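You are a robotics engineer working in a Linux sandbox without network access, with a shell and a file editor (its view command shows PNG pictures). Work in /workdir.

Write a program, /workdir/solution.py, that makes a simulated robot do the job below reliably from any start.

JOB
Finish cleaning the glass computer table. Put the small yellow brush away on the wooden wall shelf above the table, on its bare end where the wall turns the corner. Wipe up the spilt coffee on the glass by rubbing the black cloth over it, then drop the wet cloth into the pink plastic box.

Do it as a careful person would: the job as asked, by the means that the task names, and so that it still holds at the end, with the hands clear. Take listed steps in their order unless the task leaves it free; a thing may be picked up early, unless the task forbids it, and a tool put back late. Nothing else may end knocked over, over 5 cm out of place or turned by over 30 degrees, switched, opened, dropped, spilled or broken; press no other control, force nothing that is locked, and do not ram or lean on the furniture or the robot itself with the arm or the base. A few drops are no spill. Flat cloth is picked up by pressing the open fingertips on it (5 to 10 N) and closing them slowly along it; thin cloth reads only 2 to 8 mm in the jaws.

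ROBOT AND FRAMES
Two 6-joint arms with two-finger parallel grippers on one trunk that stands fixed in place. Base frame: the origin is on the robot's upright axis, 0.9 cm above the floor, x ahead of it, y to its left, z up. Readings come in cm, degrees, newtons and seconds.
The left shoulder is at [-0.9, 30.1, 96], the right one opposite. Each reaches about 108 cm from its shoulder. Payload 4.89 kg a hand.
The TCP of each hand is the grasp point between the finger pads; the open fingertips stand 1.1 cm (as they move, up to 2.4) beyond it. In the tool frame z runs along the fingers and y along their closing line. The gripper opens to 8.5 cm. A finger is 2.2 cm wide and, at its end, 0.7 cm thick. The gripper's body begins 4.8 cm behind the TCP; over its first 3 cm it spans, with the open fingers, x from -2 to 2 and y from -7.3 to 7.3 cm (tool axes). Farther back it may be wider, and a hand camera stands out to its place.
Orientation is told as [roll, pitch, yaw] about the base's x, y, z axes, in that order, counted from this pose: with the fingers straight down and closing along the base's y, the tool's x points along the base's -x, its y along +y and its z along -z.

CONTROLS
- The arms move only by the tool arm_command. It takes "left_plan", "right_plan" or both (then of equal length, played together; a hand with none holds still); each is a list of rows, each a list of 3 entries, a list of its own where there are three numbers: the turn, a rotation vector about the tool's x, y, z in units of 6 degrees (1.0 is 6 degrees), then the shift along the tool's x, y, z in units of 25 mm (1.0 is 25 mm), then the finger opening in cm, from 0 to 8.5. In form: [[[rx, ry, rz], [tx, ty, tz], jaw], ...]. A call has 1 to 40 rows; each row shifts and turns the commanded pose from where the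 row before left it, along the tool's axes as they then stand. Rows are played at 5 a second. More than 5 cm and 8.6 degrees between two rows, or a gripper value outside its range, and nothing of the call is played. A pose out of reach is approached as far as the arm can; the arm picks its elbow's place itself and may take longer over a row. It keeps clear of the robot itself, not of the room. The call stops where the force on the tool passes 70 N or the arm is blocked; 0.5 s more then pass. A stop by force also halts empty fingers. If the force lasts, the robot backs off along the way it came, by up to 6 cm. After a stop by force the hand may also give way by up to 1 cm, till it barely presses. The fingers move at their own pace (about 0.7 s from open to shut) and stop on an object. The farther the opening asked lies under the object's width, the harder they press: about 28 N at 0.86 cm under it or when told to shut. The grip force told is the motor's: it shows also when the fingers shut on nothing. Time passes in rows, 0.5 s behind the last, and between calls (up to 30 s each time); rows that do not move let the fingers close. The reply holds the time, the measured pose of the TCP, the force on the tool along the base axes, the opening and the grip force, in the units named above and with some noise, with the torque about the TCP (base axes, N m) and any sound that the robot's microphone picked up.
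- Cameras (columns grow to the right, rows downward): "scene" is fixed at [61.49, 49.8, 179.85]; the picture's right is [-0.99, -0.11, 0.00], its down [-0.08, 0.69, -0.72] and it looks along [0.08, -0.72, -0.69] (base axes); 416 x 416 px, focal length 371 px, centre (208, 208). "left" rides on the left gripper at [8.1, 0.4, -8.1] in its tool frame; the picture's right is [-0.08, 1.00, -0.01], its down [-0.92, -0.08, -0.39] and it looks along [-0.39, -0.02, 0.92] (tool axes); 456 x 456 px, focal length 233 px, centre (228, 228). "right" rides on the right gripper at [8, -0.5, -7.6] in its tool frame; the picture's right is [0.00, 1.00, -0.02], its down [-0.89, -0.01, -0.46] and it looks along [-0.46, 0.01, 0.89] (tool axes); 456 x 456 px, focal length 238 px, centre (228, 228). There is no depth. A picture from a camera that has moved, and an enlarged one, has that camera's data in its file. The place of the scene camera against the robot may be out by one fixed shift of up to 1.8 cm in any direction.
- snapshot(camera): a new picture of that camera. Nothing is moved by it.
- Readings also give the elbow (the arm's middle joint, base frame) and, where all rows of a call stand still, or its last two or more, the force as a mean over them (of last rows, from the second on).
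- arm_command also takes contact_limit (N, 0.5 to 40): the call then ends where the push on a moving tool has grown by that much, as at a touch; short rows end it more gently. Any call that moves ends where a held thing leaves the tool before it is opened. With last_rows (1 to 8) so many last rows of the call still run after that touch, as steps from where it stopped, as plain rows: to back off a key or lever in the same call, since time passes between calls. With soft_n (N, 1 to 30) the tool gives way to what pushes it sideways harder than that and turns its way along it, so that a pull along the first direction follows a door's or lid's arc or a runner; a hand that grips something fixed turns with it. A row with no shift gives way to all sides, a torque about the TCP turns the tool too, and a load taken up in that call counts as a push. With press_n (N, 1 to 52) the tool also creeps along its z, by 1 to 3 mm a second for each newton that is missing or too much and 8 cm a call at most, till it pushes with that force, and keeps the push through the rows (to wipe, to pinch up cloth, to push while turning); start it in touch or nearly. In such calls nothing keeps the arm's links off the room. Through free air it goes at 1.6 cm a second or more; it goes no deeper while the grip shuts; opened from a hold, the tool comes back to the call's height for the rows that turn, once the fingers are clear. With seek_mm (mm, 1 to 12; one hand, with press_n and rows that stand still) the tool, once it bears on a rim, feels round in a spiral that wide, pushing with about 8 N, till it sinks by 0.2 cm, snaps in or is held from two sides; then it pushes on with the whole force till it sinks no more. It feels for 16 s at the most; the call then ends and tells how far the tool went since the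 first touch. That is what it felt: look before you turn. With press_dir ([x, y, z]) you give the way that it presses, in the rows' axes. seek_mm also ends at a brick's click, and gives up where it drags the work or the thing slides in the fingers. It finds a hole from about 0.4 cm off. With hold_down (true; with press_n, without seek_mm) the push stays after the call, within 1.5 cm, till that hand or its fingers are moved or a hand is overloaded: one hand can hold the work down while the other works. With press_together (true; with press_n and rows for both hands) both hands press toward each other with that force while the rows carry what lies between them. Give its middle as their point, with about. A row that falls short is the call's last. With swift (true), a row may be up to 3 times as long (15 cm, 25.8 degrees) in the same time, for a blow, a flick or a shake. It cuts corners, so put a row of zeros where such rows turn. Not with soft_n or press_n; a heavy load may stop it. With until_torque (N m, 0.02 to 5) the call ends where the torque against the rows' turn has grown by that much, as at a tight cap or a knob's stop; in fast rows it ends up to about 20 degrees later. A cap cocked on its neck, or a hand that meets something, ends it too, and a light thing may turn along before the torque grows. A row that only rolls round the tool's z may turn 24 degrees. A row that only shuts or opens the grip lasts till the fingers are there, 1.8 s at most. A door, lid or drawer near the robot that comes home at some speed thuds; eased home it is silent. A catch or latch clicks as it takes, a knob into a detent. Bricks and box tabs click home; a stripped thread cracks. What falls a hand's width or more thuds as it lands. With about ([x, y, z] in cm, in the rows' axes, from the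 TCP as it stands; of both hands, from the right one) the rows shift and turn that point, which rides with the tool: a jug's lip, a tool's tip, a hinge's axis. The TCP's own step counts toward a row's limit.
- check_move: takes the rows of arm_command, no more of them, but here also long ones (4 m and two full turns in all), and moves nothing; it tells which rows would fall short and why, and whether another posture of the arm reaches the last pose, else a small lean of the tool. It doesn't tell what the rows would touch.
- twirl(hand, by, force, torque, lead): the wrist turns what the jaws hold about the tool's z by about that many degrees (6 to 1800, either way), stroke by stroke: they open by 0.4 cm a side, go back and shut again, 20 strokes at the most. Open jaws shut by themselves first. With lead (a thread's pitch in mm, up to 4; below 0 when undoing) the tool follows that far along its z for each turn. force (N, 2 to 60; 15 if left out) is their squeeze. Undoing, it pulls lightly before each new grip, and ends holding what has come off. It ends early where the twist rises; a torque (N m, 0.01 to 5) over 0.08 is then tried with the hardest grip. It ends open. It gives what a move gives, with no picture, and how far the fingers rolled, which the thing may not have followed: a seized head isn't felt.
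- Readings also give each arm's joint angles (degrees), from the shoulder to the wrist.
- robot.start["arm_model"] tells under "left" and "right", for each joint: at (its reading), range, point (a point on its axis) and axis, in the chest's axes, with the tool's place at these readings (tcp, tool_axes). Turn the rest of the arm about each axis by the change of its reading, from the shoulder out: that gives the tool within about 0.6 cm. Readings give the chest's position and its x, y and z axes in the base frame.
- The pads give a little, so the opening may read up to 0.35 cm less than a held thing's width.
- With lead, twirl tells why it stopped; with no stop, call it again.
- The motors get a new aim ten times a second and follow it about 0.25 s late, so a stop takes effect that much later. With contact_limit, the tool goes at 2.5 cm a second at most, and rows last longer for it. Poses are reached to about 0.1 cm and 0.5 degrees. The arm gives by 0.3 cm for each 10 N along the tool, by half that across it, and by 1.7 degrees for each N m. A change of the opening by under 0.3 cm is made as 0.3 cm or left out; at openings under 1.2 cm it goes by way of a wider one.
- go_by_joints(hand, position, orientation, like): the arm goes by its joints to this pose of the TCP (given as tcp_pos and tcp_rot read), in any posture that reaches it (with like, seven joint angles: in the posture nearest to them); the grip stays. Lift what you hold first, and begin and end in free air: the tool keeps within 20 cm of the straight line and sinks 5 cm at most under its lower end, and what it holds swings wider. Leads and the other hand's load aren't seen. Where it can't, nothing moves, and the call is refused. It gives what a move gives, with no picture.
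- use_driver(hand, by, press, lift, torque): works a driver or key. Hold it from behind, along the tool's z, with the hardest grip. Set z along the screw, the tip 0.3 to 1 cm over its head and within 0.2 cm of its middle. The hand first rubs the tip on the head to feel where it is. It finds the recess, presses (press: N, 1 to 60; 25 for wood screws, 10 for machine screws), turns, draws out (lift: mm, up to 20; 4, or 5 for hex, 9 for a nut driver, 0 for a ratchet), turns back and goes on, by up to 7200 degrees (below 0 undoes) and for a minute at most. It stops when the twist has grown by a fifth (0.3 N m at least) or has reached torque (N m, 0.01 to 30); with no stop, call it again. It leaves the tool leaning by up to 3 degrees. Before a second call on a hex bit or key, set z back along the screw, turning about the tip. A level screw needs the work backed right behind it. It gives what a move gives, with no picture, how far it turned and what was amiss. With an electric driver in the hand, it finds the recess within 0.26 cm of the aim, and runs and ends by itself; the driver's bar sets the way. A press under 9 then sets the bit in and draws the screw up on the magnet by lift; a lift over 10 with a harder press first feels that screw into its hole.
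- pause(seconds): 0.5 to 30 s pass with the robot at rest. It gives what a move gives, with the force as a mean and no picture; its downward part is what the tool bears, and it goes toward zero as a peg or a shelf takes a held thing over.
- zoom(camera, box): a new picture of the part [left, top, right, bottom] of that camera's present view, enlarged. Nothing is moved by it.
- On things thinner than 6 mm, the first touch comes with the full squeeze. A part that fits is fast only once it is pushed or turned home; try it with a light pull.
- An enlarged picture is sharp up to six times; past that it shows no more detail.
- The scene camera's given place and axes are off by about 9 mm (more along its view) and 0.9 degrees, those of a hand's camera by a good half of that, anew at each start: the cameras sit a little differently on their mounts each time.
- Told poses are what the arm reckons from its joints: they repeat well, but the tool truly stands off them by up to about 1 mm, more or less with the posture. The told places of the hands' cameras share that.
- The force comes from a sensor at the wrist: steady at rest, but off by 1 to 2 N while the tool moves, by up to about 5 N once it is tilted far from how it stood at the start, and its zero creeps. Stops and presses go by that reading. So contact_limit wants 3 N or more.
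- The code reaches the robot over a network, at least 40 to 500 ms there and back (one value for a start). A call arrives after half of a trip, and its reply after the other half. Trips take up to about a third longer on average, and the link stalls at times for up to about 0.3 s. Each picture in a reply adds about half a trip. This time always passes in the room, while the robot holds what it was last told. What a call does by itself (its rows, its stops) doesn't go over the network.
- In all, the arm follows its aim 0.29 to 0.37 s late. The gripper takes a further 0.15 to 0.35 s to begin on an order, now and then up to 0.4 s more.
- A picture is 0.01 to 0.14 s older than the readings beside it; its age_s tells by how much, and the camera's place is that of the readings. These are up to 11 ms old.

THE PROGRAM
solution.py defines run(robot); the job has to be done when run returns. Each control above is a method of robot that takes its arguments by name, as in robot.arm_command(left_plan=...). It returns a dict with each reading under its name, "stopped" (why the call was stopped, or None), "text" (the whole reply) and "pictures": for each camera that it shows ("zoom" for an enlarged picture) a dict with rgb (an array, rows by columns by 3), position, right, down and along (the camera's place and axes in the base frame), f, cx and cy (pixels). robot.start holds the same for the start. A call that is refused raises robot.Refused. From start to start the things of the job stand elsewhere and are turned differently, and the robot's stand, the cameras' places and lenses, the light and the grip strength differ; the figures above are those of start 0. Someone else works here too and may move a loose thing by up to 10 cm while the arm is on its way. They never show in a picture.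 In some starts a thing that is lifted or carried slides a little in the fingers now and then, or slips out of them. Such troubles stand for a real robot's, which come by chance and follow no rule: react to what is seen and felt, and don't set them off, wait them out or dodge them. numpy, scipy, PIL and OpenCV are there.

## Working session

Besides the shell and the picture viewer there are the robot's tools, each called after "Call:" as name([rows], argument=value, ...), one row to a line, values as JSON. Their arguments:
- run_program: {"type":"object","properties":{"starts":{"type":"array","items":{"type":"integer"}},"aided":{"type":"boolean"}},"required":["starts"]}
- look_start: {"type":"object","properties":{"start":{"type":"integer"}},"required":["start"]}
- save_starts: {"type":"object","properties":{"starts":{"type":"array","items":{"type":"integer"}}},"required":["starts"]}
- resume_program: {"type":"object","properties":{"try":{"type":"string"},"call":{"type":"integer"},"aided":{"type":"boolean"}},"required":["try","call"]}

Start 0 reads:
clock: 0.0
left_tcp_pos: [38.03, 7.81, 131.17]
left_tcp_rot: [0.0, 0.0, 0.0]
left_force: [0.0, 0.0, 0.0]
left_moment: [0.0, 0.0, 0.0]
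left_grip_width: 8.52
left_grip_force: 0.1
left_joint angles: [30.2, -0.7, 0.0, 65.2, 64.5, 90.0, 30.2]
left_elbow: [5.2, 41.69, 138.51]
right_tcp_pos: [32.95, -20.51, 136.96]
right_tcp_rot: [0.0, 0.0, 0.0]
right_force: [0.0, 0.0, 0.0]
right_moment: [0.0, 0.0, 0.0]
right_grip_width: 8.52
right_grip_force: 0.0
right_joint angles: [15.7, -12.8, 0.0, 65.6, 52.8, 90.0, 15.7]
right_elbow: [-3.28, -43.9, 137.41]
chest position: [-0.01, 0.01, 96.01]
chest axes: [[1.0, -0.0003, 0.0], [0.0003, 1.0, 0.0], [0.0, 0.0, 1.0]]
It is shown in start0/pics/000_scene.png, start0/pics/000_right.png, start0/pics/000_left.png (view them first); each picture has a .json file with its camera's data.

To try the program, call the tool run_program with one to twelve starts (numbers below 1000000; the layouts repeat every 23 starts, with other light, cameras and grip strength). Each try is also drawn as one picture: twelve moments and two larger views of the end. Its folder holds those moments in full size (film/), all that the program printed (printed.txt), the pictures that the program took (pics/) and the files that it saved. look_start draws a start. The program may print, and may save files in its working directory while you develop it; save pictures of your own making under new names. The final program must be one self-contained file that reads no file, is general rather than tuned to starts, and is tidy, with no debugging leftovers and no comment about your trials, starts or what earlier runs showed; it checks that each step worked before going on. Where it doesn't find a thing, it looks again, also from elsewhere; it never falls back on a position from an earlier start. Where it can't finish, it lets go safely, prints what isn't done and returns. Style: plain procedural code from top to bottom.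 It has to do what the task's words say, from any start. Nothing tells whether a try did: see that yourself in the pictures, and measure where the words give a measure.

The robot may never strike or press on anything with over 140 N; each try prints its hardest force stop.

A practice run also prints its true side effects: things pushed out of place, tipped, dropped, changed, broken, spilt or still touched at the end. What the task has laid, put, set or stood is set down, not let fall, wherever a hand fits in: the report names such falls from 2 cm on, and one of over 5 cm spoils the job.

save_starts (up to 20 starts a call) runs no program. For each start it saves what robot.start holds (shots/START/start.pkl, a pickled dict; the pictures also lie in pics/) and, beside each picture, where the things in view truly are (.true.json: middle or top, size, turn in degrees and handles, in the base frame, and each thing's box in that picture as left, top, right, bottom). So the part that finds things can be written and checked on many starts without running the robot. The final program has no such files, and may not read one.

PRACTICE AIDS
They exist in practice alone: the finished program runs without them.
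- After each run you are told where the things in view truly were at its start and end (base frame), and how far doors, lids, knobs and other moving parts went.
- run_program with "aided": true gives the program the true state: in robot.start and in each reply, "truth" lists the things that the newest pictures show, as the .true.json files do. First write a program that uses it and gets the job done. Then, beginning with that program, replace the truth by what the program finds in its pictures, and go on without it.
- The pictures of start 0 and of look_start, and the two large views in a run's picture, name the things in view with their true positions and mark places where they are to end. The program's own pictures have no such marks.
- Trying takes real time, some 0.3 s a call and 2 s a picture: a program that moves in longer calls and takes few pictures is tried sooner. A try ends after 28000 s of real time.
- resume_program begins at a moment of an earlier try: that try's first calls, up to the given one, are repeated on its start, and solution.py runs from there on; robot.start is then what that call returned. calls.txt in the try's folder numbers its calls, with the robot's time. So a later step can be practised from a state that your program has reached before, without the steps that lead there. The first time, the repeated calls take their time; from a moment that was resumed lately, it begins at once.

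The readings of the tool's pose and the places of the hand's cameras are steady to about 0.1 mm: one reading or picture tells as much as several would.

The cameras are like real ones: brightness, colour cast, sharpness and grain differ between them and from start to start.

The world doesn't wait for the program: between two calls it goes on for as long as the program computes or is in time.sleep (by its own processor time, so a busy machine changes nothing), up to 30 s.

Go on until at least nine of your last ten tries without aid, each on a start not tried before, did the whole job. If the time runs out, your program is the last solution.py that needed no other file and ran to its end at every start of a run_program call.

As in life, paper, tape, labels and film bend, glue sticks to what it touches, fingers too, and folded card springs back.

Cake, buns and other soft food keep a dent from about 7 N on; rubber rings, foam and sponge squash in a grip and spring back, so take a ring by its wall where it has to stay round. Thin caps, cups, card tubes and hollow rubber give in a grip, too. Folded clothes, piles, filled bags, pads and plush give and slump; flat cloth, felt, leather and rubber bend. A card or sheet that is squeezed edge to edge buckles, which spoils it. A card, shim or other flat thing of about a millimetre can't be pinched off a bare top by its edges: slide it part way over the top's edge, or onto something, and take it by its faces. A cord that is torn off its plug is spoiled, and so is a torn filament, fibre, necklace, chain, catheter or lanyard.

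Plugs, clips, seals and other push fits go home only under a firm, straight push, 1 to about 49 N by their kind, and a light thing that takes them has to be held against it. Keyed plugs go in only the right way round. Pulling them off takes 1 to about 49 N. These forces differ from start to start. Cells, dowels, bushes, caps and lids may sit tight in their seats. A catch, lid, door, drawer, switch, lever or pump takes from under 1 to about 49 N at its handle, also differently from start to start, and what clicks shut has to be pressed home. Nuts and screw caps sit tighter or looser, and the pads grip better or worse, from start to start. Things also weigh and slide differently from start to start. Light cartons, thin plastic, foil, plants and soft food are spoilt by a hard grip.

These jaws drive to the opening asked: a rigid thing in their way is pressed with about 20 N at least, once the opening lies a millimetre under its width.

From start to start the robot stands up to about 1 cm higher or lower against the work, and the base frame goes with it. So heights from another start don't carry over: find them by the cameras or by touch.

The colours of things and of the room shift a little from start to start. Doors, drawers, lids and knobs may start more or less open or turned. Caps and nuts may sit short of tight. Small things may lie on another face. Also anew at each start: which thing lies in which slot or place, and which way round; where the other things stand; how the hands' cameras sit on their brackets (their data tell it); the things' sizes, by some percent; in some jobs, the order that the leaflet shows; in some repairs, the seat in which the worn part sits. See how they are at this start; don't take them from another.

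```bash
cd /workdir; ls -laR . | head -50; cat start0/pics/*.json; nproc; python3 -c "import cv2, numpy, scipy; print(cv2.__version__, numpy.__version__, scipy.__version__)"; pip list 2>/dev/null
```

```text
.:
total 16
drwxr-xr-x  4 agent agent 4096 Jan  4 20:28 .
drwxr-xr-x 22 root  root  4096 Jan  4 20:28 ..
drwxr-xr-x  2 agent agent 4096 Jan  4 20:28 pics
drwxr-xr-x  3 agent agent 4096 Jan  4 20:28 start0

./pics:
total 8
drwxr-xr-x 2 agent agent 4096 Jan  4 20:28 .
drwxr-xr-x 4 agent agent 4096 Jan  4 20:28 ..

./start0:
total 12
drwxr-xr-x 3 agent agent 4096 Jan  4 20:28 .
drwxr-xr-x 4 agent agent 4096 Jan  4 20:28 ..
drwxr-xr-x 2 agent agent 4096 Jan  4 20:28 pics

./start0/pics:
total 764
drwxr-xr-x 2 agent agent   4096 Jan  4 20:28 .
drwxr-xr-x 3 agent agent   4096 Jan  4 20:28 ..
-rw-r--r-- 1 agent agent    195 Jan  1  1970 000_left.json
-rw-r--r-- 1 agent agent 243525 Jan  1  1970 000_left.png
-rw-r--r-- 1 agent agent    196 Jan  1  1970 000_right.json
-rw-r--r-- 1 agent agent 289261 Jan  1  1970 000_right.png
-rw-r--r-- 1 agent agent    193 Jan  1  1970 000_scene.json
-rw-r--r-- 1 agent agent 221897 Jan  1  1970 000_scene.png
{"position": [29.9, 8.18, 139.36], "right": [0.0771, 0.9969, 0.0146], "down": [0.9165, -0.0767, 0.3927], "along": [0.3926, -0.0168, -0.9195], "f": 233.2, "cx": 228.0, "cy": 228.0, "age_s": 0.055}{"position": [24.93, -21.07, 144.38], "right": [0.001, 0.9999, 0.0171], "down": [0.8854, -0.0089, 0.4647], "along": [0.4647, 0.0146, -0.8853], "f": 237.8, "cx": 228.0, "cy": 228.0, "age_s": 0.031}{"position": [61.49, 49.8, 179.85], "right": [-0.9938, -0.1116, 0.0], "down": [-0.0774, 0.6896, -0.72], "along": [0.0804, -0.7155, -0.694], "f": 371.3, "cx": 208.0, "cy": 208.0, "age_s": 0.025}2
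4.12.0 2.3.5 1.16.1
```

View /workdir/start0/pics/000_scene.png

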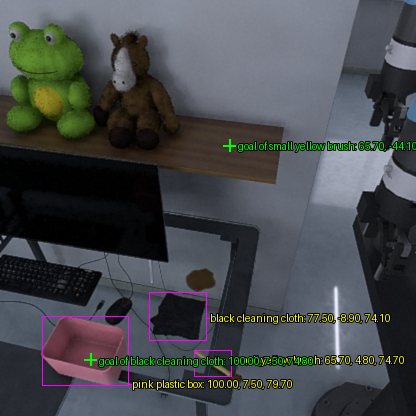

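View /workdir/start0/pics/000_right.png

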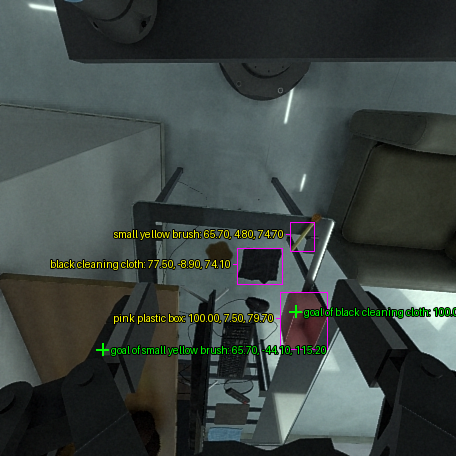

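View /workdir/start0/pics/000_left.png

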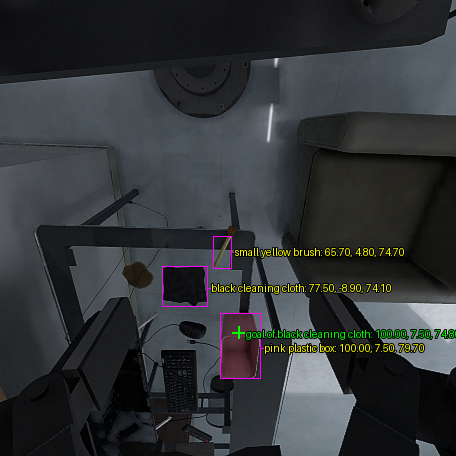

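Call:
save_starts(starts=[0,1,2,3,4,5,6,7,8,9,10,11,12,13,14,15,16,17,18,19])

```text
shots/0: start.pkl, pics/000_scene.true.json, pics/000_right.true.json, pics/000_left.true.json
shots/1: start.pkl, pics/000_scene.true.json, pics/000_right.true.json, pics/000_left.true.json
shots/2: start.pkl, pics/000_scene.true.json, pics/000_right.true.json, pics/000_left.true.json
shots/3: start.pkl, pics/000_scene.true.json, pics/000_right.true.json, pics/000_left.true.json
shots/4: start.pkl, pics/000_scene.true.json, pics/000_right.true.json, pics/000_left.true.json
shots/5: start.pkl, pics/000_scene.true.json, pics/000_right.true.json, pics/000_left.true.json
shots/6: start.pkl, pics/000_scene.true.json, pics/000_right.true.json, pics/000_left.true.json
shots/7: start.pkl, pics/000_scene.true.json, pics/000_right.true.json, pics/000_left.true.json
shots/8: start.pkl, pics/000_scene.true.json, pics/000_right.true.json, pics/000_left.true.json
shots/9: start.pkl, pics/000_scene.true.json, pics/000_right.true.json, pics/000_left.true.json
shots/10: start.pkl, pics/000_scene.true.json, pics/000_right.true.json, pics/000_left.true.json
shots/11: start.pkl, pics/000_scene.true.json, pics/000_right.true.json, pics/000_left.true.json
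shots/12: start.pkl, pics/000_scene.true.json, pics/000_right.true.json, pics/000_left.true.json
shots/13: start.pkl, pics/000_scene.true.json, pics/000_right.true.json, pics/000_left.true.json
shots/14: start.pkl, pics/000_scene.true.json, pics/000_right.true.json, pics/000_left.true.json
shots/15: start.pkl, pics/000_scene.true.json, pics/000_right.true.json, pics/000_left.true.json
shots/16: start.pkl, pics/000_scene.true.json, pics/000_right.true.json, pics/000_left.true.json
shots/17: start.pkl, pics/000_scene.true.json, pics/000_right.true.json, pics/000_left.true.json
shots/18: start.pkl, pics/000_scene.true.json, pics/000_right.true.json, pics/000_left.true.json
shots/19: start.pkl, pics/000_scene.true.json, pics/000_right.true.json, pics/000_left.true.json
```

```bash
cd /workdir; ls -R shots | head -40; cat shots/0/pics/*.true.json
```

```text
shots:
0
1
10
11
12
13
14
15
16
17
18
19
2
3
4
5
6
7
8
9

shots/0:
pics
start.pkl

shots/0/pics:
000_left.json
000_left.png
000_left.true.json
000_right.json
000_right.png
000_right.true.json
000_scene.json
000_scene.png
000_scene.true.json

shots/1:
pics
start.pkl
{"time_s": 0.0, "things": [{"name": "small yellow brush", "centre": [65.7, 4.8, 74.7], "size": [12.2, 1.2, 1.2], "yaw": 152.0, "tilt": 0, "foot_top_z": [74.1, 75.3], "box": [213, 236, 231, 268]}, {"name": "wooden wall shelf", "top": [65.7, -44.1, 115.2], "size": [28.0, 24.0], "yaw": 173.0}, {"name": "black cleaning cloth", "centre": [77.5, -8.9, 74.1], "corners": [[69.6, -15.0, 74.3], [82.7, -17.2, 74.1], [84.9, -2.2, 74.3], [70.4, -1.8, 74.2]], "top_z": 74.3, "own_corners": [[84.9, -2.2, 74.3], [70.4, -1.8, 74.2], [69.6, -15.0, 74.3], [82.7, -17.2, 74.1]], "lies_open": 1.0, "box": [162, 266, 207, 306]}, {"name": "pink plastic box", "centre": [100.0, 7.5, 79.7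], "size": [12.4, 19.6, 11.3], "yaw": -97.0, "tilt": 0, "foot_top_z": [74.1, 85.4], "box": [220, 313, 260, 378]}]}{"time_s": 0.0, "things": [{"name": "small yellow brush", "centre": [65.7, 4.8, 74.7], "size": [12.2, 1.2, 1.2], "yaw": 152.0, "tilt": 0, "foot_top_z": [74.1, 75.3], "box": [290, 222, 314, 251]}, {"name": "wooden wall shelf", "top": [65.7, -44.1, 115.2], "size": [28.0, 24.0], "yaw": 173.0}, {"name": "black cleaning cloth", "centre": [77.5, -8.9, 74.1], "corners": [[69.6, -15.0, 74.3], [82.7, -17.2, 74.1], [84.9, -2.2, 74.3], [70.4, -1.8, 74.2]], "top_z": 74.3, "own_corners": [[84.9, -2.2, 74.3], [70.4, -1.8, 74.2], [69.6, -15.0, 74.3], [82.7, -17.2, 74.1]], "lies_open": 1.0, "box": [237, 248, 282, 284]}, {"name": "pink plastic box", "centre": [100.0, 7.5, 79.7], "size": [12.4, 19.6, 11.3], "yaw": -97.0, "tilt": 0, "foot_top_z": [74.1, 85.4], "box": [280, 292, 327, 349]}]}{"time_s": 0.0, "things": [{"name": "small yellow brush", "centre": [65.7, 4.8, 74.7], "size": [12.2, 1.2, 1.2], "yaw": 152.0, "tilt": 0, "foot_top_z": [74.1, 75.3], "box": [194, 350, 231, 376]}, {"name": "wooden wall shelf", "top": [65.7, -44.1, 115.2], "size": [28.0, 24.0], "yaw": 173.0}, {"name": "black cleaning cloth", "centre": [77.5, -8.9, 74.1], "corners": [[69.6, -15.0, 74.3], [82.7, -17.2, 74.1], [84.9, -2.2, 74.3], [70.4, -1.8, 74.2]], "top_z": 74.3, "own_corners": [[84.9, -2.2, 74.3], [70.4, -1.8, 74.2], [69.6, -15.0, 74.3], [82.7, -17.2, 74.1]], "lies_open": 1.0, "box": [149, 292, 206, 340]}, {"name": "pink plastic box", "centre": [100.0, 7.5, 79.7], "size": [12.4, 19.6, 11.3], "yaw": -97.0, "tilt": 0, "foot_top_z": [74.1, 85.4], "box": [42, 316, 128, 385]}]}
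```

Call:
save_starts(starts=[20,21,22,23,24,25,26,27,28,29,30,31,32,33,34,35,36,37,38,39])

```text
shots/20: start.pkl, pics/000_scene.true.json, pics/000_right.true.json, pics/000_left.true.json
shots/21: start.pkl, pics/000_scene.true.json, pics/000_right.true.json, pics/000_left.true.json
shots/22: start.pkl, pics/000_scene.true.json, pics/000_right.true.json, pics/000_left.true.json
shots/23: start.pkl, pics/000_scene.true.json, pics/000_right.true.json, pics/000_left.true.json
shots/24: start.pkl, pics/000_scene.true.json, pics/000_right.true.json, pics/000_left.true.json
shots/25: start.pkl, pics/000_scene.true.json, pics/000_right.true.json, pics/000_left.true.json
shots/26: start.pkl, pics/000_scene.true.json, pics/000_right.true.json, pics/000_left.true.json
shots/27: start.pkl, pics/000_scene.true.json, pics/000_right.true.json, pics/000_left.true.json
shots/28: start.pkl, pics/000_scene.true.json, pics/000_right.true.json, pics/000_left.true.json
shots/29: start.pkl, pics/000_scene.true.json, pics/000_right.true.json, pics/000_left.true.json
shots/30: start.pkl, pics/000_scene.true.json, pics/000_right.true.json, pics/000_left.true.json
shots/31: start.pkl, pics/000_scene.true.json, pics/000_right.true.json, pics/000_left.true.json
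shots/32: start.pkl, pics/000_scene.true.json, pics/000_right.true.json, pics/000_left.true.json
shots/33: start.pkl, pics/000_scene.true.json, pics/000_right.true.json, pics/000_left.true.json
shots/34: start.pkl, pics/000_scene.true.json, pics/000_right.true.json, pics/000_left.true.json
shots/35: start.pkl, pics/000_scene.true.json, pics/000_right.true.json, pics/000_left.true.json
shots/36: start.pkl, pics/000_scene.true.json, pics/000_right.true.json, pics/000_left.true.json
shots/37: start.pkl, pics/000_scene.true.json, pics/000_right.true.json, pics/000_left.true.json
shots/38: start.pkl, pics/000_scene.true.json, pics/000_right.true.json, pics/000_left.true.json
shots/39: start.pkl, pics/000_scene.true.json, pics/000_right.true.json, pics/000_left.true.json
```

```bash
cd /workdir; cat > t0.py <<'E'
import pickle, json, numpy as np
d=pickle.load(open('shots/0/start.pkl','rb'))
for k,v in d.items():
    if k!='pictures': print(k, v)
print({k:list(v) for k,v in d['pictures'].items()})
for s in range(20):
    d=pickle.load(open(f'shots/{s}/start.pkl','rb'))
    print('==',s,d['left_tcp_pos'],d['left_tcp_rot'],d['right_tcp_pos'],d['right_tcp_rot'],d['pictures']['scene']['position'],d['pictures']['scene']['along'],d['pictures']['scene']['f'])
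    for t in json.load(open(f'shots/{s}/pics/000_scene.true.json'))['things']:
        print('   ',{k:v for k,v in t.items() if k not in('box','own_corners')})
E
python3 t0.py
```

```text
stopped None
text clock: 0.0
left_tcp_pos: [38.03, 7.81, 131.17]
left_tcp_rot: [0.0, 0.0, 0.0]
left_force: [0.0, 0.0, 0.0]
left_moment: [0.0, 0.0, 0.0]
left_grip_width: 8.52
left_grip_force: 0.1
left_joint angles: [30.2, -0.7, 0.0, 65.2, 64.5, 90.0, 30.2]
left_elbow: [5.2, 41.69, 138.51]
right_tcp_pos: [32.95, -20.51, 136.96]
right_tcp_rot: [0.0, 0.0, 0.0]
right_force: [0.0, 0.0, 0.0]
right_moment: [0.0, 0.0, 0.0]
right_grip_width: 8.52
right_grip_force: 0.0
right_joint angles: [15.7, -12.8, 0.0, 65.6, 52.8, 90.0, 15.7]
right_elbow: [-3.28, -43.9, 137.41]
chest position: [-0.01, 0.01, 96.01]
chest axes: [[1.0, -0.0003, 0.0], [0.0003, 1.0, 0.0], [0.0, 0.0, 1.0]]
clock 0.0
left_tcp_pos [38.03, 7.81, 131.17]
left_tcp_rot [0.0, 0.0, 0.0]
left_force [0.0, 0.0, 0.0]
left_moment [0.0, 0.0, 0.0]
left_grip_width 8.52
left_grip_force 0.1
left_joint angles [30.2, -0.7, 0.0, 65.2, 64.5, 90.0, 30.2]
left_elbow [5.2, 41.69, 138.51]
right_tcp_pos [32.95, -20.51, 136.96]
right_tcp_rot [0.0, 0.0, 0.0]
right_force [0.0, 0.0, 0.0]
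right_moment [0.0, 0.0, 0.0]
right_grip_width 8.52
right_grip_force 0.0
right_joint angles [15.7, -12.8, 0.0, 65.6, 52.8, 90.0, 15.7]
right_elbow [-3.28, -43.9, 137.41]
chest position [-0.01, 0.01, 96.01]
chest axes [[1.0, -0.0003, 0.0], [0.0003, 1.0, 0.0], [0.0, 0.0, 1.0]]
arm_model {'left': {'at': [30.22, -0.7, 0.0, 65.18, 64.49, 89.97, 30.2], 'range': [[-170.0, 170.0], [-95.0, 112.0], [0.0, 0.0], [2.0, 164.0], [-66.0, 273.0], [-170.0, 170.0], [-175.0, 175.0]], 'point': [[6.0, 42.0, 0.0], [-0.95, 30.07, 0.0], [-0.95, 30.07, 0.0], [5.2, 41.66, 42.5], [35.77, 23.85, 59.39], [29.38, 12.88, 59.39], [38.02, 7.84, 49.39]], 'axis': [[0.0, 0.0, -1.0], [0.5033, 0.8641, 0.0], [0.0, 0.0, 0.0], [0.5033, 0.8641, 0.0], [-0.5033, -0.8641, 0.0], [0.8641, -0.5033, 0.0002], [0.0, 0.0005, 1.0]], 'slides': [False, False, False, False, False, False, False], 'tcp': [38.02, 7.83, 35.18], 'tool_axes': [[-1.0, 0.0003, 0.0], [0.0003, 1.0, -0.0005], [0.0, -0.0005, -1.0]]}, 'right': {'at': [15.75, -12.83, 0.0, 65.58, 52.77, 90.03, 15.75], 'range': [[-170.0, 170.0], [-95.0, 112.0], [0.0, 0.0], [2.0, 164.0], [-66.0, 273.0], [-170.0, 170.0], [-175.0, 175.0]], 'point': [[6.0, -42.0, 0.0], [2.25, -28.72, 0.0], [2.25, -28.72, 0.0], [-3.27, -43.89, 41.44], [26.76, -35.42, 65.16], [23.31, -23.2, 65.16], [32.94, -20.49, 55.17]], 'axis': [[0.0, 0.0, 1.0], [-0.2714, 0.9625, 0.0], [0.0, 0.0, 0.0], [-0.2714, 0.9625, 0.0], [0.2714, -0.9625, 0.0], [-0.9625, -0.2714, -0.0003], [0.0004, -0.0004, -1.0]], 'slides': [False, False, False, False, False, False, False], 'tcp': [32.95, -20.49, 40.96], 'tool_axes': [[-1.0, 0.0, -0.0004], [0.0, 1.0, -0.0004], [0.0004, -0.0004, -1.0]]}}
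{'scene': ['position', 'right', 'down', 'along', 'f', 'cx', 'cy', 'age_s', 'rgb'], 'right': ['position', 'right', 'down', 'along', 'f', 'cx', 'cy', 'age_s', 'rgb'], 'left': ['position', 'right', 'down', 'along', 'f', 'cx', 'cy', 'age_s', 'rgb']}
== 0 [38.03, 7.81, 131.17] [0.0, 0.0, 0.0] [32.95, -20.51, 136.96] [0.0, 0.0, 0.0] [ 61.49  49.8  179.85] [ 0.0804 -0.7155 -0.694 ] 371.3
    {'name': 'small yellow brush', 'centre': [65.7, 4.8, 74.7], 'size': [12.2, 1.2, 1.2], 'yaw': 152.0, 'tilt': 0, 'foot_top_z': [74.1, 75.3]}
    {'name': 'wooden wall shelf', 'top': [65.7, -44.1, 115.2], 'size': [28.0, 24.0], 'yaw': 173.0}
    {'name': 'black cleaning cloth', 'centre': [77.5, -8.9, 74.1], 'corners': [[69.6, -15.0, 74.3], [82.7, -17.2, 74.1], [84.9, -2.2, 74.3], [70.4, -1.8, 74.2]], 'top_z': 74.3, 'lies_open': 1.0}
    {'name': 'pink plastic box', 'centre': [100.0, 7.5, 79.7], 'size': [12.4, 19.6, 11.3], 'yaw': -97.0, 'tilt': 0, 'foot_top_z': [74.1, 85.4]}
== 1 [36.79, 12.32, 135.05] [0.0, -0.1, -0.1] [36.48, -13.06, 136.34] [0.0, 0.0, 0.0] [ 98.7   45.47 190.29] [-0.3548 -0.4233 -0.8336] 293.7
    {'name': 'small yellow brush', 'centre': [64.6, 18.5, 75.4], 'size': [12.2, 1.2, 1.2], 'yaw': -60.0, 'tilt': 0, 'foot_top_z': [74.8, 76.0]}
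    {'name': 'wooden wall shelf', 'top': [75.6, -32.8, 115.9], 'size': [28.0, 24.0], 'yaw': -175.0}
    {'name': 'black cleaning cloth', 'centre': [79.8, 4.1, 74.9], 'corners': [[73.4, -3.6, 75.1], [86.7, -3.0, 74.9], [85.8, 12.1, 75.0], [71.5, 9.6, 74.9]], 'top_z': 75.1, 'lies_open': 1.0}
    {'name': 'pink plastic box', 'centre': [98.6, 24.7, 79.9], 'size': [11.1, 17.6, 10.2], 'yaw': -85.0, 'tilt': 0, 'foot_top_z': [74.8, 85.0]}
== 2 [37.1, 11.27, 132.01] [-0.2, -0.1, 0.0] [32.77, -20.73, 131.93] [-0.1, 0.0, 0.0] [160.38   6.89 159.95] [-0.8029 -0.1809 -0.5681] 357.7
    {'name': 'small yellow brush', 'centre': [69.6, 2.0, 75.4], 'size': [12.2, 1.2, 1.2], 'yaw': -72.0, 'tilt': 0, 'foot_top_z': [74.8, 76.1]}
    {'name': 'wooden wall shelf', 'top': [78.6, -40.2, 115.9], 'size': [28.0, 24.0], 'yaw': -177.0}
    {'name': 'black cleaning cloth', 'centre': [84.4, -3.5, 74.9], 'corners': [[77.6, -10.9, 75.1], [91.0, -10.9, 74.9], [90.7, 4.3, 75.0], [76.3, 2.3, 74.9]], 'top_z': 75.1, 'lies_open': 1.0}
    {'name': 'pink plastic box', 'centre': [103.9, 16.4, 80.4], 'size': [12.1, 19.1, 11.1], 'yaw': -87.0, 'tilt': 0, 'foot_top_z': [74.8, 85.9]}
== 3 [37.14, 11.06, 132.21] [0.0, 0.1, 0.1] [35.28, -16.14, 132.28] [0.0, 0.0, 0.0] [ 79.21  73.18 160.61] [-0.1319 -0.8184 -0.5593] 343.4
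    {'name': 'small yellow brush', 'centre': [63.7, 17.8, 75.8], 'size': [12.2, 1.2, 1.2], 'yaw': 15.0, 'tilt': 0, 'foot_top_z': [75.1, 76.4]}
    {'name': 'wooden wall shelf', 'top': [72.3, -36.8, 116.2], 'size': [28.0, 24.0], 'yaw': -177.0}
    {'name': 'black cleaning cloth', 'centre': [77.7, 0.0, 75.2], 'corners': [[71.0, -7.4, 75.4], [84.3, -7.3, 75.2], [83.9, 7.9, 75.4], [69.5, 5.7, 75.2]], 'top_z': 75.4, 'lies_open': 1.0}
    {'name': 'pink plastic box', 'centre': [97.0, 20.1, 80.3], 'size': [11.3, 17.9, 10.4], 'yaw': -87.0, 'tilt': 0, 'foot_top_z': [75.1, 85.5]}
== 4 [34.41, 17.93, 131.14] [0.0, 0.0, 0.0] [36.05, -14.22, 135.35] [0.0, 0.0, 0.1] [148.61  22.97 171.51] [-0.6916 -0.2497 -0.6778] 342.5
    {'name': 'small yellow brush', 'centre': [87.6, 15.5, 74.7], 'size': [12.2, 1.2, 1.2], 'yaw': 5.0, 'tilt': 0, 'foot_top_z': [74.0, 75.3]}
    {'name': 'wooden wall shelf', 'top': [77.5, -30.6, 115.2], 'size': [28.0, 24.0], 'yaw': -174.0}
    {'name': 'black cleaning cloth', 'centre': [81.0, 6.4, 74.1], 'corners': [[74.7, -1.4, 74.3], [88.0, -0.6, 74.1], [86.8, 14.6, 74.3], [72.6, 11.7, 74.1]], 'top_z': 74.3, 'lies_open': 1.0}
    {'name': 'pink plastic box', 'centre': [100.3, 27.3, 79.9], 'size': [12.7, 20.1, 11.6], 'yaw': -84.0, 'tilt': 0, 'foot_top_z': [74.0, 85.7]}
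== 5 [38.08, -7.41, 132.34] [0.0, 0.0, 0.0] [32.58, -34.49, 132.42] [0.0, -0.2, 0.1] [ 94.54 -59.62 194.45] [-0.5193  0.1492 -0.8415] 273.2
    {'name': 'small yellow brush', 'centre': [57.8, -51.2, 75.9], 'size': [12.2, 1.2, 1.2], 'yaw': -93.0, 'tilt': 0, 'foot_top_z': [75.3, 76.5]}
    {'name': 'wooden wall shelf', 'top': [17.5, -84.3, 116.4], 'size': [28.0, 24.0], 'yaw': 128.0}
    {'name': 'black cleaning cloth', 'centre': [50.7, -67.7, 75.3], 'corners': [[40.8, -66.5, 75.5], [48.6, -77.4, 75.3], [60.7, -68.3, 75.5], [50.8, -57.7, 75.4]], 'top_z': 75.5, 'lies_open': 1.0}
    {'name': 'pink plastic box', 'centre': [78.2, -72.1, 80.8], 'size': [12.0, 19.1, 11.0], 'yaw': -142.0, 'tilt': 0, 'foot_top_z': [75.3, 86.3]}
== 6 [33.77, 19.12, 131.86] [0.0, 0.0, 0.0] [35.76, -15.1, 131.82] [-0.1, 0.0, 0.0] [134.19  29.65 182.66] [-0.5732 -0.2756 -0.7717] 324.5
    {'name': 'small yellow brush', 'centre': [70.9, 21.1, 75.4], 'size': [12.2, 1.2, 1.2], 'yaw': -126.0, 'tilt': 0, 'foot_top_z': [74.8, 76.0]}
    {'name': 'wooden wall shelf', 'top': [77.4, -30.5, 115.9], 'size': [28.0, 24.0], 'yaw': -175.0}
    {'name': 'black cleaning cloth', 'centre': [81.7, 6.4, 74.8], 'corners': [[75.2, -1.3, 75.0], [88.5, -0.7, 74.8], [87.6, 14.4, 75.0], [73.3, 11.8, 74.8]], 'top_z': 75.0, 'lies_open': 1.0}
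    {'name': 'pink plastic box', 'centre': [100.3, 27.0, 80.3], 'size': [12.1, 19.1, 11.1], 'yaw': -85.0, 'tilt': 0, 'foot_top_z': [74.8, 85.8]}
== 7 [37.98, 8.09, 137.95] [0.1, 0.0, 0.1] [36.41, -30.35, 132.48] [0.0, 0.0, 0.0] [134.87 -52.48 184.54] [-0.645   0.3294 -0.6896] 389.4
    {'name': 'small yellow brush', 'centre': [79.9, 3.9, 76.0], 'size': [12.2, 1.2, 1.2], 'yaw': 57.0, 'tilt': 0, 'foot_top_z': [75.4, 76.6]}
    {'name': 'wooden wall shelf', 'top': [71.2, -49.0, 116.5], 'size': [28.0, 24.0], 'yaw': 174.0}
    {'name': 'black cleaning cloth', 'centre': [82.4, -13.5, 75.4], 'corners': [[74.6, -19.8, 75.6], [87.8, -21.8, 75.4], [89.7, -6.7, 75.6], [75.2, -6.5, 75.4]], 'top_z': 75.6, 'lies_open': 1.0}
    {'name': 'pink plastic box', 'centre': [104.6, 3.3, 80.7], 'size': [11.6, 18.3, 10.6], 'yaw': -96.0, 'tilt': 0, 'foot_top_z': [75.4, 86.0]}
== 8 [35.18, 16.36, 131.77] [0.0, 0.0, 0.0] [34.82, -17.04, 131.73] [0.0, 0.0, 0.0] [ 64.73  68.62 170.98] [ 0.0437 -0.7807 -0.6234] 344.3
    {'name': 'small yellow brush', 'centre': [72.4, 16.6, 75.3], 'size': [12.2, 1.2, 1.2], 'yaw': 129.0, 'tilt': 0, 'foot_top_z': [74.6, 75.9]}
    {'name': 'wooden wall shelf', 'top': [72.0, -35.0, 115.7], 'size': [28.0, 24.0], 'yaw': 180.0}
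    {'name': 'black cleaning cloth', 'centre': [79.7, 1.3, 74.7], 'corners': [[72.5, -5.7, 74.9], [85.9, -6.4, 74.7], [86.3, 8.8, 74.9], [71.9, 7.5, 74.7]], 'top_z': 74.9, 'lies_open': 1.0}
    {'name': 'pink plastic box', 'centre': [101.2, 19.9, 80.4], 'size': [12.6, 20.0, 11.6], 'yaw': -90.0, 'tilt': 0, 'foot_top_z': [74.6, 86.2]}
== 9 [36.77, 12.41, 132.39] [0.0, 0.0, 0.0] [35.33, -15.96, 135.46] [0.0, 0.0, 0.0] [109.99  48.44 178.51] [-0.4529 -0.4933 -0.7426] 298.6
    {'name': 'small yellow brush', 'centre': [82.4, 13.5, 75.9], 'size': [12.2, 1.2, 1.2], 'yaw': 174.0, 'tilt': 0, 'foot_top_z': [75.3, 76.6]}
    {'name': 'wooden wall shelf', 'top': [74.3, -39.9, 116.4], 'size': [28.0, 24.0], 'yaw': -179.0}
    {'name': 'black cleaning cloth', 'centre': [80.9, -3.3, 75.4], 'corners': [[74.0, -10.5, 75.6], [87.3, -10.8, 75.4], [87.4, 4.3, 75.5], [72.9, 2.7, 75.4]], 'top_z': 75.6, 'lies_open': 1.0}
    {'name': 'pink plastic box', 'centre': [100.9, 16.1, 80.5], 'size': [11.3, 17.9, 10.3], 'yaw': -89.0, 'tilt': 0, 'foot_top_z': [75.3, 85.7]}
== 10 [35.59, 15.47, 133.03] [0.0, 0.0, 0.0] [35.54, -15.57, 133.04] [0.0, 0.0, 0.0] [156.46   8.32 168.59] [-0.7498 -0.1799 -0.6368] 348.3
    {'name': 'small yellow brush', 'centre': [79.6, 14.0, 76.5], 'size': [12.2, 1.2, 1.2], 'yaw': 19.0, 'tilt': 0, 'foot_top_z': [75.9, 77.2]}
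    {'name': 'wooden wall shelf', 'top': [77.2, -37.9, 117.0], 'size': [28.0, 24.0], 'yaw': -179.0}
    {'name': 'black cleaning cloth', 'centre': [83.9, -1.4, 76.0], 'corners': [[76.9, -8.6, 76.2], [90.3, -8.9, 76.0], [90.4, 6.3, 76.2], [75.9, 4.6, 76.0]], 'top_z': 76.2, 'lies_open': 1.0}
    {'name': 'pink plastic box', 'centre': [104.9, 17.7, 81.8], 'size': [12.7, 20.1, 11.7], 'yaw': -89.0, 'tilt': 0, 'foot_top_z': [75.9, 87.6]}
== 11 [36.37, 13.58, 132.34] [0.0, 0.0, 0.0] [34.47, -17.83, 136.23] [0.1, 0.0, -0.1] [ 68.39  75.07 165.05] [ 0.0129 -0.8208 -0.5711] 362.2
    {'name': 'small yellow brush', 'centre': [74.9, 17.8, 75.9], 'size': [12.2, 1.2, 1.2], 'yaw': -122.0, 'tilt': 0, 'foot_top_z': [75.2, 76.5]}
    {'name': 'wooden wall shelf', 'top': [76.5, -34.2, 116.4], 'size': [28.0, 24.0], 'yaw': -175.0}
    {'name': 'black cleaning cloth', 'centre': [80.7, 2.8, 75.3], 'corners': [[74.3, -4.9, 75.5], [87.6, -4.3, 75.3], [86.7, 10.8, 75.5], [72.4, 8.2, 75.3]], 'top_z': 75.5, 'lies_open': 1.0}
    {'name': 'pink plastic box', 'centre': [99.4, 23.4, 80.7], 'size': [12.0, 19.0, 11.0], 'yaw': -85.0, 'tilt': 0, 'foot_top_z': [75.2, 86.2]}
== 12 [37.49, 9.97, 132.72] [0.0, 0.0, 0.0] [35.03, -16.68, 132.72] [0.0, 0.0, 0.0] [122.58  39.63 177.07] [-0.541  -0.4175 -0.73  ] 301.1
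    {'name': 'small yellow brush', 'centre': [74.6, 14.2, 76.2], 'size': [12.2, 1.2, 1.2], 'yaw': -109.0, 'tilt': 0, 'foot_top_z': [75.6, 76.9]}
    {'name': 'wooden wall shelf', 'top': [69.4, -40.2, 116.7], 'size': [28.0, 24.0], 'yaw': 177.0}
    {'name': 'black cleaning cloth', 'centre': [79.0, -4.3, 75.7], 'corners': [[71.5, -10.9, 75.9], [84.7, -12.3, 75.7], [86.0, 2.8, 75.8], [71.5, 2.3, 75.7]], 'top_z': 75.9, 'lies_open': 1.0}
    {'name': 'pink plastic box', 'centre': [101.4, 13.1, 81.5], 'size': [12.8, 20.2, 11.7], 'yaw': -93.0, 'tilt': 0, 'foot_top_z': [75.6, 87.3]}
== 13 [34.57, 17.83, 134.28] [0.0, 0.1, 0.1] [35.07, -16.57, 137.56] [0.0, 0.0, 0.0] [177.76  22.03 187.49] [-0.7647 -0.2031 -0.6115] 486.8
    {'name': 'small yellow brush', 'centre': [69.3, 16.1, 75.4], 'size': [12.2, 1.2, 1.2], 'yaw': -174.0, 'tilt': 0, 'foot_top_z': [74.8, 76.0]}
    {'name': 'wooden wall shelf', 'top': [72.6, -31.9, 115.9], 'size': [28.0, 24.0], 'yaw': -178.0}
    {'name': 'black cleaning cloth', 'centre': [78.5, 4.8, 74.8], 'corners': [[71.7, -2.6, 75.0], [85.1, -2.6, 74.8], [84.8, 12.5, 75.0], [70.4, 10.6, 74.9]], 'top_z': 75.0, 'lies_open': 1.0}
    {'name': 'pink plastic box', 'centre': [98.1, 24.5, 79.9], 'size': [11.1, 17.6, 10.2], 'yaw': -88.0, 'tilt': 0, 'foot_top_z': [74.8, 85.0]}
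== 14 [37.9, 8.33, 131.99] [0.0, 0.0, 0.0] [32.91, -20.56, 131.99] [0.0, 0.0, 0.1] [ 46.6   31.15 188.61] [ 0.2708 -0.5571 -0.7851] 365.6
    {'name': 'small yellow brush', 'centre': [67.0, 1.2, 75.5], 'size': [12.2, 1.2, 1.2], 'yaw': -81.0, 'tilt': 0, 'foot_top_z': [74.9, 76.1]}
    {'name': 'wooden wall shelf', 'top': [70.3, -51.7, 116.0], 'size': [28.0, 24.0], 'yaw': 176.0}
    {'name': 'black cleaning cloth', 'centre': [80.4, -15.9, 74.9], 'corners': [[72.8, -22.4, 75.1], [86.0, -24.0, 74.9], [87.6, -8.9, 75.1], [73.0, -9.2, 75.0]], 'top_z': 75.1, 'lies_open': 1.0}
    {'name': 'pink plastic box', 'centre': [102.1, 1.5, 80.0], 'size': [11.1, 17.6, 10.2], 'yaw': -94.0, 'tilt': 0, 'foot_top_z': [74.9, 85.0]}
== 15 [37.09, 11.26, 131.73] [0.0, 0.0, 0.0] [34.43, -17.85, 134.27] [0.0, 0.0, 0.0] [159.9   -7.87 166.12] [-0.802   0.0428 -0.5958] 400.5
    {'name': 'small yellow brush', 'centre': [69.2, 3.8, 75.2], 'size': [12.2, 1.2, 1.2], 'yaw': 69.0, 'tilt': 0, 'foot_top_z': [74.6, 75.9]}
    {'name': 'wooden wall shelf', 'top': [76.8, -33.2, 115.7], 'size': [28.0, 24.0], 'yaw': -179.0}
    {'name': 'black cleaning cloth', 'centre': [83.9, 3.3, 74.7], 'corners': [[76.9, -3.8, 74.9], [90.2, -4.3, 74.7], [90.4, 10.9, 74.9], [76.0, 9.4, 74.7]], 'top_z': 74.9, 'lies_open': 1.0}
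    {'name': 'pink plastic box', 'centre': [105.1, 22.1, 80.5], 'size': [12.9, 20.4, 11.8], 'yaw': -89.0, 'tilt': 0, 'foot_top_z': [74.6, 86.4]}
== 16 [38.62, 3.93, 136.31] [0.0, 0.0, 0.0] [33.1, -20.27, 136.98] [0.0, -0.1, -0.1] [152.19 -25.31 167.97] [-0.7873  0.0626 -0.6134] 379.5
    {'name': 'small yellow brush', 'centre': [59.6, -3.9, 76.2], 'size': [12.2, 1.2, 1.2], 'yaw': -105.0, 'tilt': 0, 'foot_top_z': [75.6, 76.9]}
    {'name': 'wooden wall shelf', 'top': [65.9, -47.4, 116.7], 'size': [28.0, 24.0], 'yaw': 173.0}
    {'name': 'black cleaning cloth', 'centre': [77.8, -12.2, 75.7], 'corners': [[69.9, -18.4, 75.9], [83.0, -20.6, 75.7], [85.3, -5.6, 75.9], [70.8, -5.1, 75.7]], 'top_z': 75.9, 'lies_open': 1.0}
    {'name': 'pink plastic box', 'centre': [101.3, 3.6, 81.5], 'size': [12.8, 20.2, 11.7], 'yaw': -97.0, 'tilt': 0, 'foot_top_z': [75.6, 87.3]}
== 17 [36.36, 13.53, 132.84] [0.0, 0.0, 0.0] [35.94, -14.59, 132.81] [0.0, 0.0, 0.0] [174.16  11.96 205.76] [-0.6858 -0.0988 -0.721 ] 501.1
    {'name': 'small yellow brush', 'centre': [70.6, 13.4, 76.4], 'size': [12.2, 1.2, 1.2], 'yaw': -67.0, 'tilt': 0, 'foot_top_z': [75.7, 77.0]}
    {'name': 'wooden wall shelf', 'top': [81.2, -27.4, 116.8], 'size': [28.0, 24.0], 'yaw': -176.0}
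    {'name': 'black cleaning cloth', 'centre': [86.3, 9.4, 75.8], 'corners': [[79.7, 1.9, 76.0], [93.0, 2.1, 75.8], [92.4, 17.3, 76.0], [78.1, 15.1, 75.8]], 'top_z': 76.0, 'lies_open': 1.0}
    {'name': 'pink plastic box', 'centre': [105.5, 29.6, 81.0], 'size': [11.5, 18.2, 10.6], 'yaw': -86.0, 'tilt': 0, 'foot_top_z': [75.7, 86.3]}
== 18 [35.7, 15.0, 138.04] [0.0, 0.0, 0.0] [37.61, -9.58, 132.71] [0.0, -0.1, 0.0] [146.37 -17.49 177.23] [-0.7522  0.1777 -0.6346] 384.7
    {'name': 'small yellow brush', 'centre': [76.5, 19.4, 76.2], 'size': [12.2, 1.2, 1.2], 'yaw': -19.0, 'tilt': 0, 'foot_top_z': [75.6, 76.8]}
    {'name': 'wooden wall shelf', 'top': [75.4, -28.6, 116.7], 'size': [28.0, 24.0], 'yaw': -173.0}
    {'name': 'black cleaning cloth', 'centre': [78.6, 8.4, 75.6], 'corners': [[72.4, 0.6, 75.8], [85.7, 1.5, 75.6], [84.4, 16.6, 75.6], [70.1, 13.7, 75.6]], 'top_z': 75.8, 'lies_open': 1.0}
    {'name': 'pink plastic box', 'centre': [96.7, 29.6, 81.2], 'size': [12.4, 19.6, 11.3], 'yaw': -83.0, 'tilt': 0, 'foot_top_z': [75.6, 86.9]}
== 19 [36.29, 13.79, 131.4] [0.0, 0.0, 0.1] [36.49, -13.21, 135.95] [0.0, 0.0, 0.0] [ 82.05  63.54 183.51] [-0.1413 -0.6329 -0.7612] 332.5
    {'name': 'small yellow brush', 'centre': [69.3, 20.2, 75.0], 'size': [12.2, 1.2, 1.2], 'yaw': -99.0, 'tilt': 0, 'foot_top_z': [74.3, 75.6]}
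    {'name': 'wooden wall shelf', 'top': [80.3, -30.9, 115.4], 'size': [28.0, 24.0], 'yaw': -176.0}
    {'name': 'black cleaning cloth', 'centre': [85.0, 6.0, 74.4], 'corners': [[78.5, -1.6, 74.6], [91.8, -1.2, 74.4], [91.1, 13.9, 74.6], [76.8, 11.6, 74.4]], 'top_z': 74.6, 'lies_open': 1.0}
    {'name': 'pink plastic box', 'centre': [105.0, 26.1, 80.1], 'size': [12.5, 19.7, 11.4], 'yaw': -86.0, 'tilt': 0, 'foot_top_z': [74.4, 85.8]}
```

```bash
cd /workdir; cat > t1.py <<'E'
import pickle, json, numpy as np, cv2
for s in range(20,40):
    d=pickle.load(open(f'shots/{s}/start.pkl','rb'))
    print('==',s,d['left_tcp_pos'],d['right_tcp_pos'],d['pictures']['scene']['position'],d['pictures']['scene']['f'])
    for t in json.load(open(f'shots/{s}/pics/000_scene.true.json'))['things']:
        print('   ',[v for k,v in t.items() if k not in('box','own_corners','corners','tilt')])
for cam in ['scene','right','left']:
  for k in range(2):
    ims=[]
    for s in range(12*k,12*k+12):
        d=pickle.load(open(f'shots/{s}/start.pkl','rb'))
        im=d['pictures'][cam]['rgb'][:,:,::-1].copy()
        cv2.putText(im,str(s),(5,20),0,0.7,(0,255,255),2)
        ims.append(im)
    cv2.imwrite(f'pics/m_{cam}{k}.png',np.vstack([np.hstack(ims[i*4:i*4+4]) for i in range(3)]))
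E
python3 t1.py
```

```text
== 20 [37.23, 11.05, 132.99] [36.11, -14.18, 132.97] [144.45  13.42 172.53] 339.8
    ['small yellow brush', [75.1, 13.4, 76.5], [12.2, 1.2, 1.2], -57.0, [75.8, 77.1]]
    ['wooden wall shelf', [71.0, -38.4, 117.0], [28.0, 24.0], -178.0]
    ['black cleaning cloth', [77.3, -1.8, 75.9], 76.1, 1.0]
    ['pink plastic box', [97.1, 17.8, 81.3], [11.8, 18.7, 10.8], -88.0, [75.8, 86.7]]
== 21 [37.45, 10.2, 131.9] [34.93, -16.85, 136.42] [ 68.72  55.02 179.23] 365.0
    ['small yellow brush', [81.7, 7.7, 75.5], [12.2, 1.2, 1.2], 27.0, [74.8, 76.1]]
    ['wooden wall shelf', [69.8, -40.8, 115.9], [28.0, 24.0], 178.0]
    ['black cleaning cloth', [78.6, -4.7, 74.9], 75.1, 1.0]
    ['pink plastic box', [99.7, 13.5, 79.9], [11.1, 17.6, 10.2], -92.0, [74.8, 85.0]]
== 22 [36.82, 12.23, 131.31] [37.17, -11.32, 131.42] [ 62.55  62.23 179.46] 371.1
    ['small yellow brush', [76.1, 17.9, 74.9], [12.2, 1.2, 1.2], -48.0, [74.3, 75.5]]
    ['wooden wall shelf', [77.7, -32.9, 115.4], [28.0, 24.0], -175.0]
    ['black cleaning cloth', [81.8, 4.0, 74.4], 74.5, 1.0]
    ['pink plastic box', [100.4, 24.7, 79.4], [11.2, 17.7, 10.2], -85.0, [74.3, 84.5]]
== 23 [38.29, 6.05, 135.77] [37.47, -29.09, 133.49] [174.7   -4.01 192.03] 476.7
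    ['small yellow brush', [65.7, 4.8, 74.7], [12.2, 1.2, 1.2], 152.0, [74.1, 75.3]]
    ['wooden wall shelf', [65.7, -44.1, 115.2], [28.0, 24.0], 173.0]
    ['black cleaning cloth', [77.5, -8.9, 74.1], 74.3, 1.0]
    ['pink plastic box', [100.0, 7.5, 79.7], [12.4, 19.6, 11.3], -97.0, [74.1, 85.4]]
== 24 [36.12, 14.19, 131.89] [35.77, -15.06, 131.89] [ 64.57  65.08 177.58] 361.4
    ['small yellow brush', [64.6, 18.5, 75.4], [12.2, 1.2, 1.2], -60.0, [74.8, 76.0]]
    ['wooden wall shelf', [75.6, -32.8, 115.9], [28.0, 24.0], -175.0]
    ['black cleaning cloth', [79.8, 4.1, 74.9], 75.1, 1.0]
    ['pink plastic box', [98.5, 24.8, 79.9], [11.1, 17.6, 10.2], -85.0, [74.8, 85.0]]
== 25 [36.05, 14.38, 136.66] [33.34, -19.86, 135.42] [131.5   -3.08 193.85] 343.6
    ['small yellow brush', [69.6, 2.0, 75.4], [12.2, 1.2, 1.2], -72.0, [74.8, 76.1]]
    ['wooden wall shelf', [78.6, -40.2, 115.9], [28.0, 24.0], -177.0]
    ['black cleaning cloth', [84.4, -3.5, 74.9], 75.1, 1.0]
    ['pink plastic box', [103.9, 16.4, 80.4], [12.1, 19.1, 11.1], -87.0, [74.8, 85.9]]
== 26 [36.74, 12.52, 132.28] [34.11, -18.46, 132.22] [ 58.11  52.18 185.64] 373.2
    ['small yellow brush', [63.7, 17.8, 75.8], [12.2, 1.2, 1.2], 15.0, [75.1, 76.4]]
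    ['wooden wall shelf', [72.3, -36.8, 116.2], [28.0, 24.0], -177.0]
    ['black cleaning cloth', [77.7, 0.0, 75.2], 75.4, 1.0]
    ['pink plastic box', [97.0, 20.1, 80.3], [11.3, 17.9, 10.4], -87.0, [75.1, 85.5]]
== 27 [36.74, 12.38, 136.63] [36.07, -14.24, 136.14] [150.33   9.49 174.23] 369.3
    ['small yellow brush', [87.6, 15.5, 74.7], [12.2, 1.2, 1.2], 5.0, [74.0, 75.3]]
    ['wooden wall shelf', [77.5, -30.6, 115.2], [28.0, 24.0], -174.0]
    ['black cleaning cloth', [81.0, 6.4, 74.1], 74.3, 1.0]
    ['pink plastic box', [100.3, 27.3, 79.9], [12.7, 20.1, 11.6], -84.0, [74.0, 85.7]]
== 28 [38.67, -3.13, 132.32] [31.88, -35.12, 132.39] [107.26 -93.34 180.24] 330.7
    ['small yellow brush', [57.8, -51.2, 75.9], [12.2, 1.2, 1.2], -93.0, [75.3, 76.5]]
    ['wooden wall shelf', [17.5, -84.3, 116.4], [28.0, 24.0], 128.0]
    ['black cleaning cloth', [50.7, -67.7, 75.3], 75.5, 1.0]
    ['pink plastic box', [78.2, -72.1, 80.8], [12.0, 19.1, 11.0], -142.0, [75.3, 86.3]]
== 29 [34.91, 16.99, 131.88] [36.67, -12.73, 131.82] [ 93.1   60.5  183.12] 306.4
    ['small yellow brush', [70.9, 21.1, 75.4], [12.2, 1.2, 1.2], -126.0, [74.8, 76.0]]
    ['wooden wall shelf', [77.4, -30.5, 115.9], [28.0, 24.0], -175.0]
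    ['black cleaning cloth', [81.7, 6.4, 74.8], 75.0, 1.0]
    ['pink plastic box', [100.3, 27.0, 80.3], [12.1, 19.1, 11.1], -85.0, [74.8, 85.8]]
== 30 [38.42, 5.54, 135.16] [36.51, -30.22, 132.47] [ 76.14  40.81 186.62] 357.0
    ['small yellow brush', [79.9, 3.9, 76.0], [12.2, 1.2, 1.2], 57.0, [75.4, 76.6]]
    ['wooden wall shelf', [71.2, -49.0, 116.5], [28.0, 24.0], 174.0]
    ['black cleaning cloth', [82.4, -13.5, 75.4], 75.6, 1.0]
    ['pink plastic box', [104.6, 3.3, 80.7], [11.6, 18.3, 10.6], -96.0, [75.4, 86.0]]
== 31 [35.82, 14.93, 131.78] [36.17, -14.05, 137.1] [132.93  34.7  176.35] 312.4
    ['small yellow brush', [72.4, 16.6, 75.3], [12.2, 1.2, 1.2], 129.0, [74.6, 75.9]]
    ['wooden wall shelf', [72.0, -35.0, 115.7], [28.0, 24.0], 180.0]
    ['black cleaning cloth', [79.7, 1.3, 74.7], 74.9, 1.0]
    ['pink plastic box', [101.2, 19.9, 80.4], [12.6, 20.0, 11.6], -90.0, [74.6, 86.2]]
== 32 [37.45, 10.03, 138.07] [34.87, -16.96, 132.46] [148.37 -33.15 174.23] 391.8
    ['small yellow brush', [82.4, 13.5, 75.9], [12.2, 1.2, 1.2], 174.0, [75.3, 76.6]]
    ['wooden wall shelf', [74.3, -39.9, 116.4], [28.0, 24.0], -179.0]
    ['black cleaning cloth', [80.9, -3.3, 75.4], 75.6, 1.0]
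    ['pink plastic box', [100.9, 16.1, 80.5], [11.3, 17.9, 10.3], -89.0, [75.3, 85.7]]
== 33 [35.32, 16.11, 137.12] [36.39, -13.61, 133.02] [147.61   9.19 179.17] 339.0
    ['small yellow brush', [79.6, 14.0, 76.5], [12.2, 1.2, 1.2], 19.0, [75.9, 77.2]]
    ['wooden wall shelf', [77.2, -37.9, 117.0], [28.0, 24.0], -179.0]
    ['black cleaning cloth', [83.9, -1.3, 76.0], 76.2, 1.0]
    ['pink plastic box', [104.9, 17.8, 81.8], [12.7, 20.1, 11.7], -89.0, [75.9, 87.6]]
== 34 [35.05, 16.52, 132.3] [36.72, -12.37, 132.31] [ 74.71  49.82 191.11] 328.2
    ['small yellow brush', [74.9, 17.8, 75.9], [12.2, 1.2, 1.2], -122.0, [75.2, 76.5]]
    ['wooden wall shelf', [76.6, -34.1, 116.4], [28.0, 24.0], -175.0]
    ['black cleaning cloth', [80.7, 2.8, 75.3], 75.5, 1.0]
    ['pink plastic box', [99.4, 23.5, 80.7], [12.0, 19.0, 11.0], -85.0, [75.2, 86.2]]
== 35 [37.91, 8.13, 136.98] [34.56, -17.58, 135.86] [187.1   -1.99 180.17] 508.7
    ['small yellow brush', [74.6, 14.2, 76.2], [12.2, 1.2, 1.2], -109.0, [75.6, 76.9]]
    ['wooden wall shelf', [69.4, -40.2, 116.7], [28.0, 24.0], 177.0]
    ['black cleaning cloth', [79.0, -4.3, 75.7], 75.9, 1.0]
    ['pink plastic box', [101.4, 13.1, 81.5], [12.8, 20.2, 11.7], -93.0, [75.6, 87.3]]
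== 36 [36.36, 13.62, 137.04] [36.28, -13.75, 131.93] [142.23  -1.13 180.25] 383.8
    ['small yellow brush', [69.3, 16.1, 75.4], [12.2, 1.2, 1.2], -174.0, [74.8, 76.0]]
    ['wooden wall shelf', [72.6, -31.9, 115.9], [28.0, 24.0], -178.0]
    ['black cleaning cloth', [78.5, 4.8, 74.8], 75.0, 1.0]
    ['pink plastic box', [98.1, 24.5, 79.9], [11.1, 17.6, 10.2], -88.0, [74.8, 85.0]]
== 37 [38.42, 5.5, 131.95] [37.76, -28.68, 137.26] [179.98  -7.57 188.48] 486.4
    ['small yellow brush', [67.0, 1.2, 75.5], [12.2, 1.2, 1.2], -81.0, [74.9, 76.1]]
    ['wooden wall shelf', [70.3, -51.7, 116.0], [28.0, 24.0], 176.0]
    ['black cleaning cloth', [80.4, -15.9, 74.9], 75.1, 1.0]
    ['pink plastic box', [102.1, 1.5, 80.0], [11.1, 17.6, 10.2], -94.0, [74.9, 85.0]]
== 38 [34.76, 17.28, 131.77] [35.13, -16.43, 135.53] [149.97  33.76 164.41] 325.6
    ['small yellow brush', [69.2, 3.8, 75.2], [12.2, 1.2, 1.2], 69.0, [74.6, 75.9]]
    ['wooden wall shelf', [76.8, -33.2, 115.7], [28.0, 24.0], -179.0]
    ['black cleaning cloth', [83.9, 3.3, 74.7], 74.9, 1.0]
    ['pink plastic box', [105.1, 22.1, 80.5], [12.9, 20.4, 11.8], -89.0, [74.6, 86.4]]
== 39 [37.88, 8.49, 132.74] [37.09, -29.59, 132.7] [ 68.16  49.16 179.96] 359.7
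    ['small yellow brush', [59.6, -3.8, 76.2], [12.2, 1.2, 1.2], -105.0, [75.6, 76.9]]
    ['wooden wall shelf', [65.9, -47.4, 116.7], [28.0, 24.0], 173.0]
    ['black cleaning cloth', [77.8, -12.2, 75.7], 75.9, 1.0]
    ['pink plastic box', [101.3, 3.7, 81.5], [12.8, 20.2, 11.7], -97.0, [75.6, 87.3]]
```

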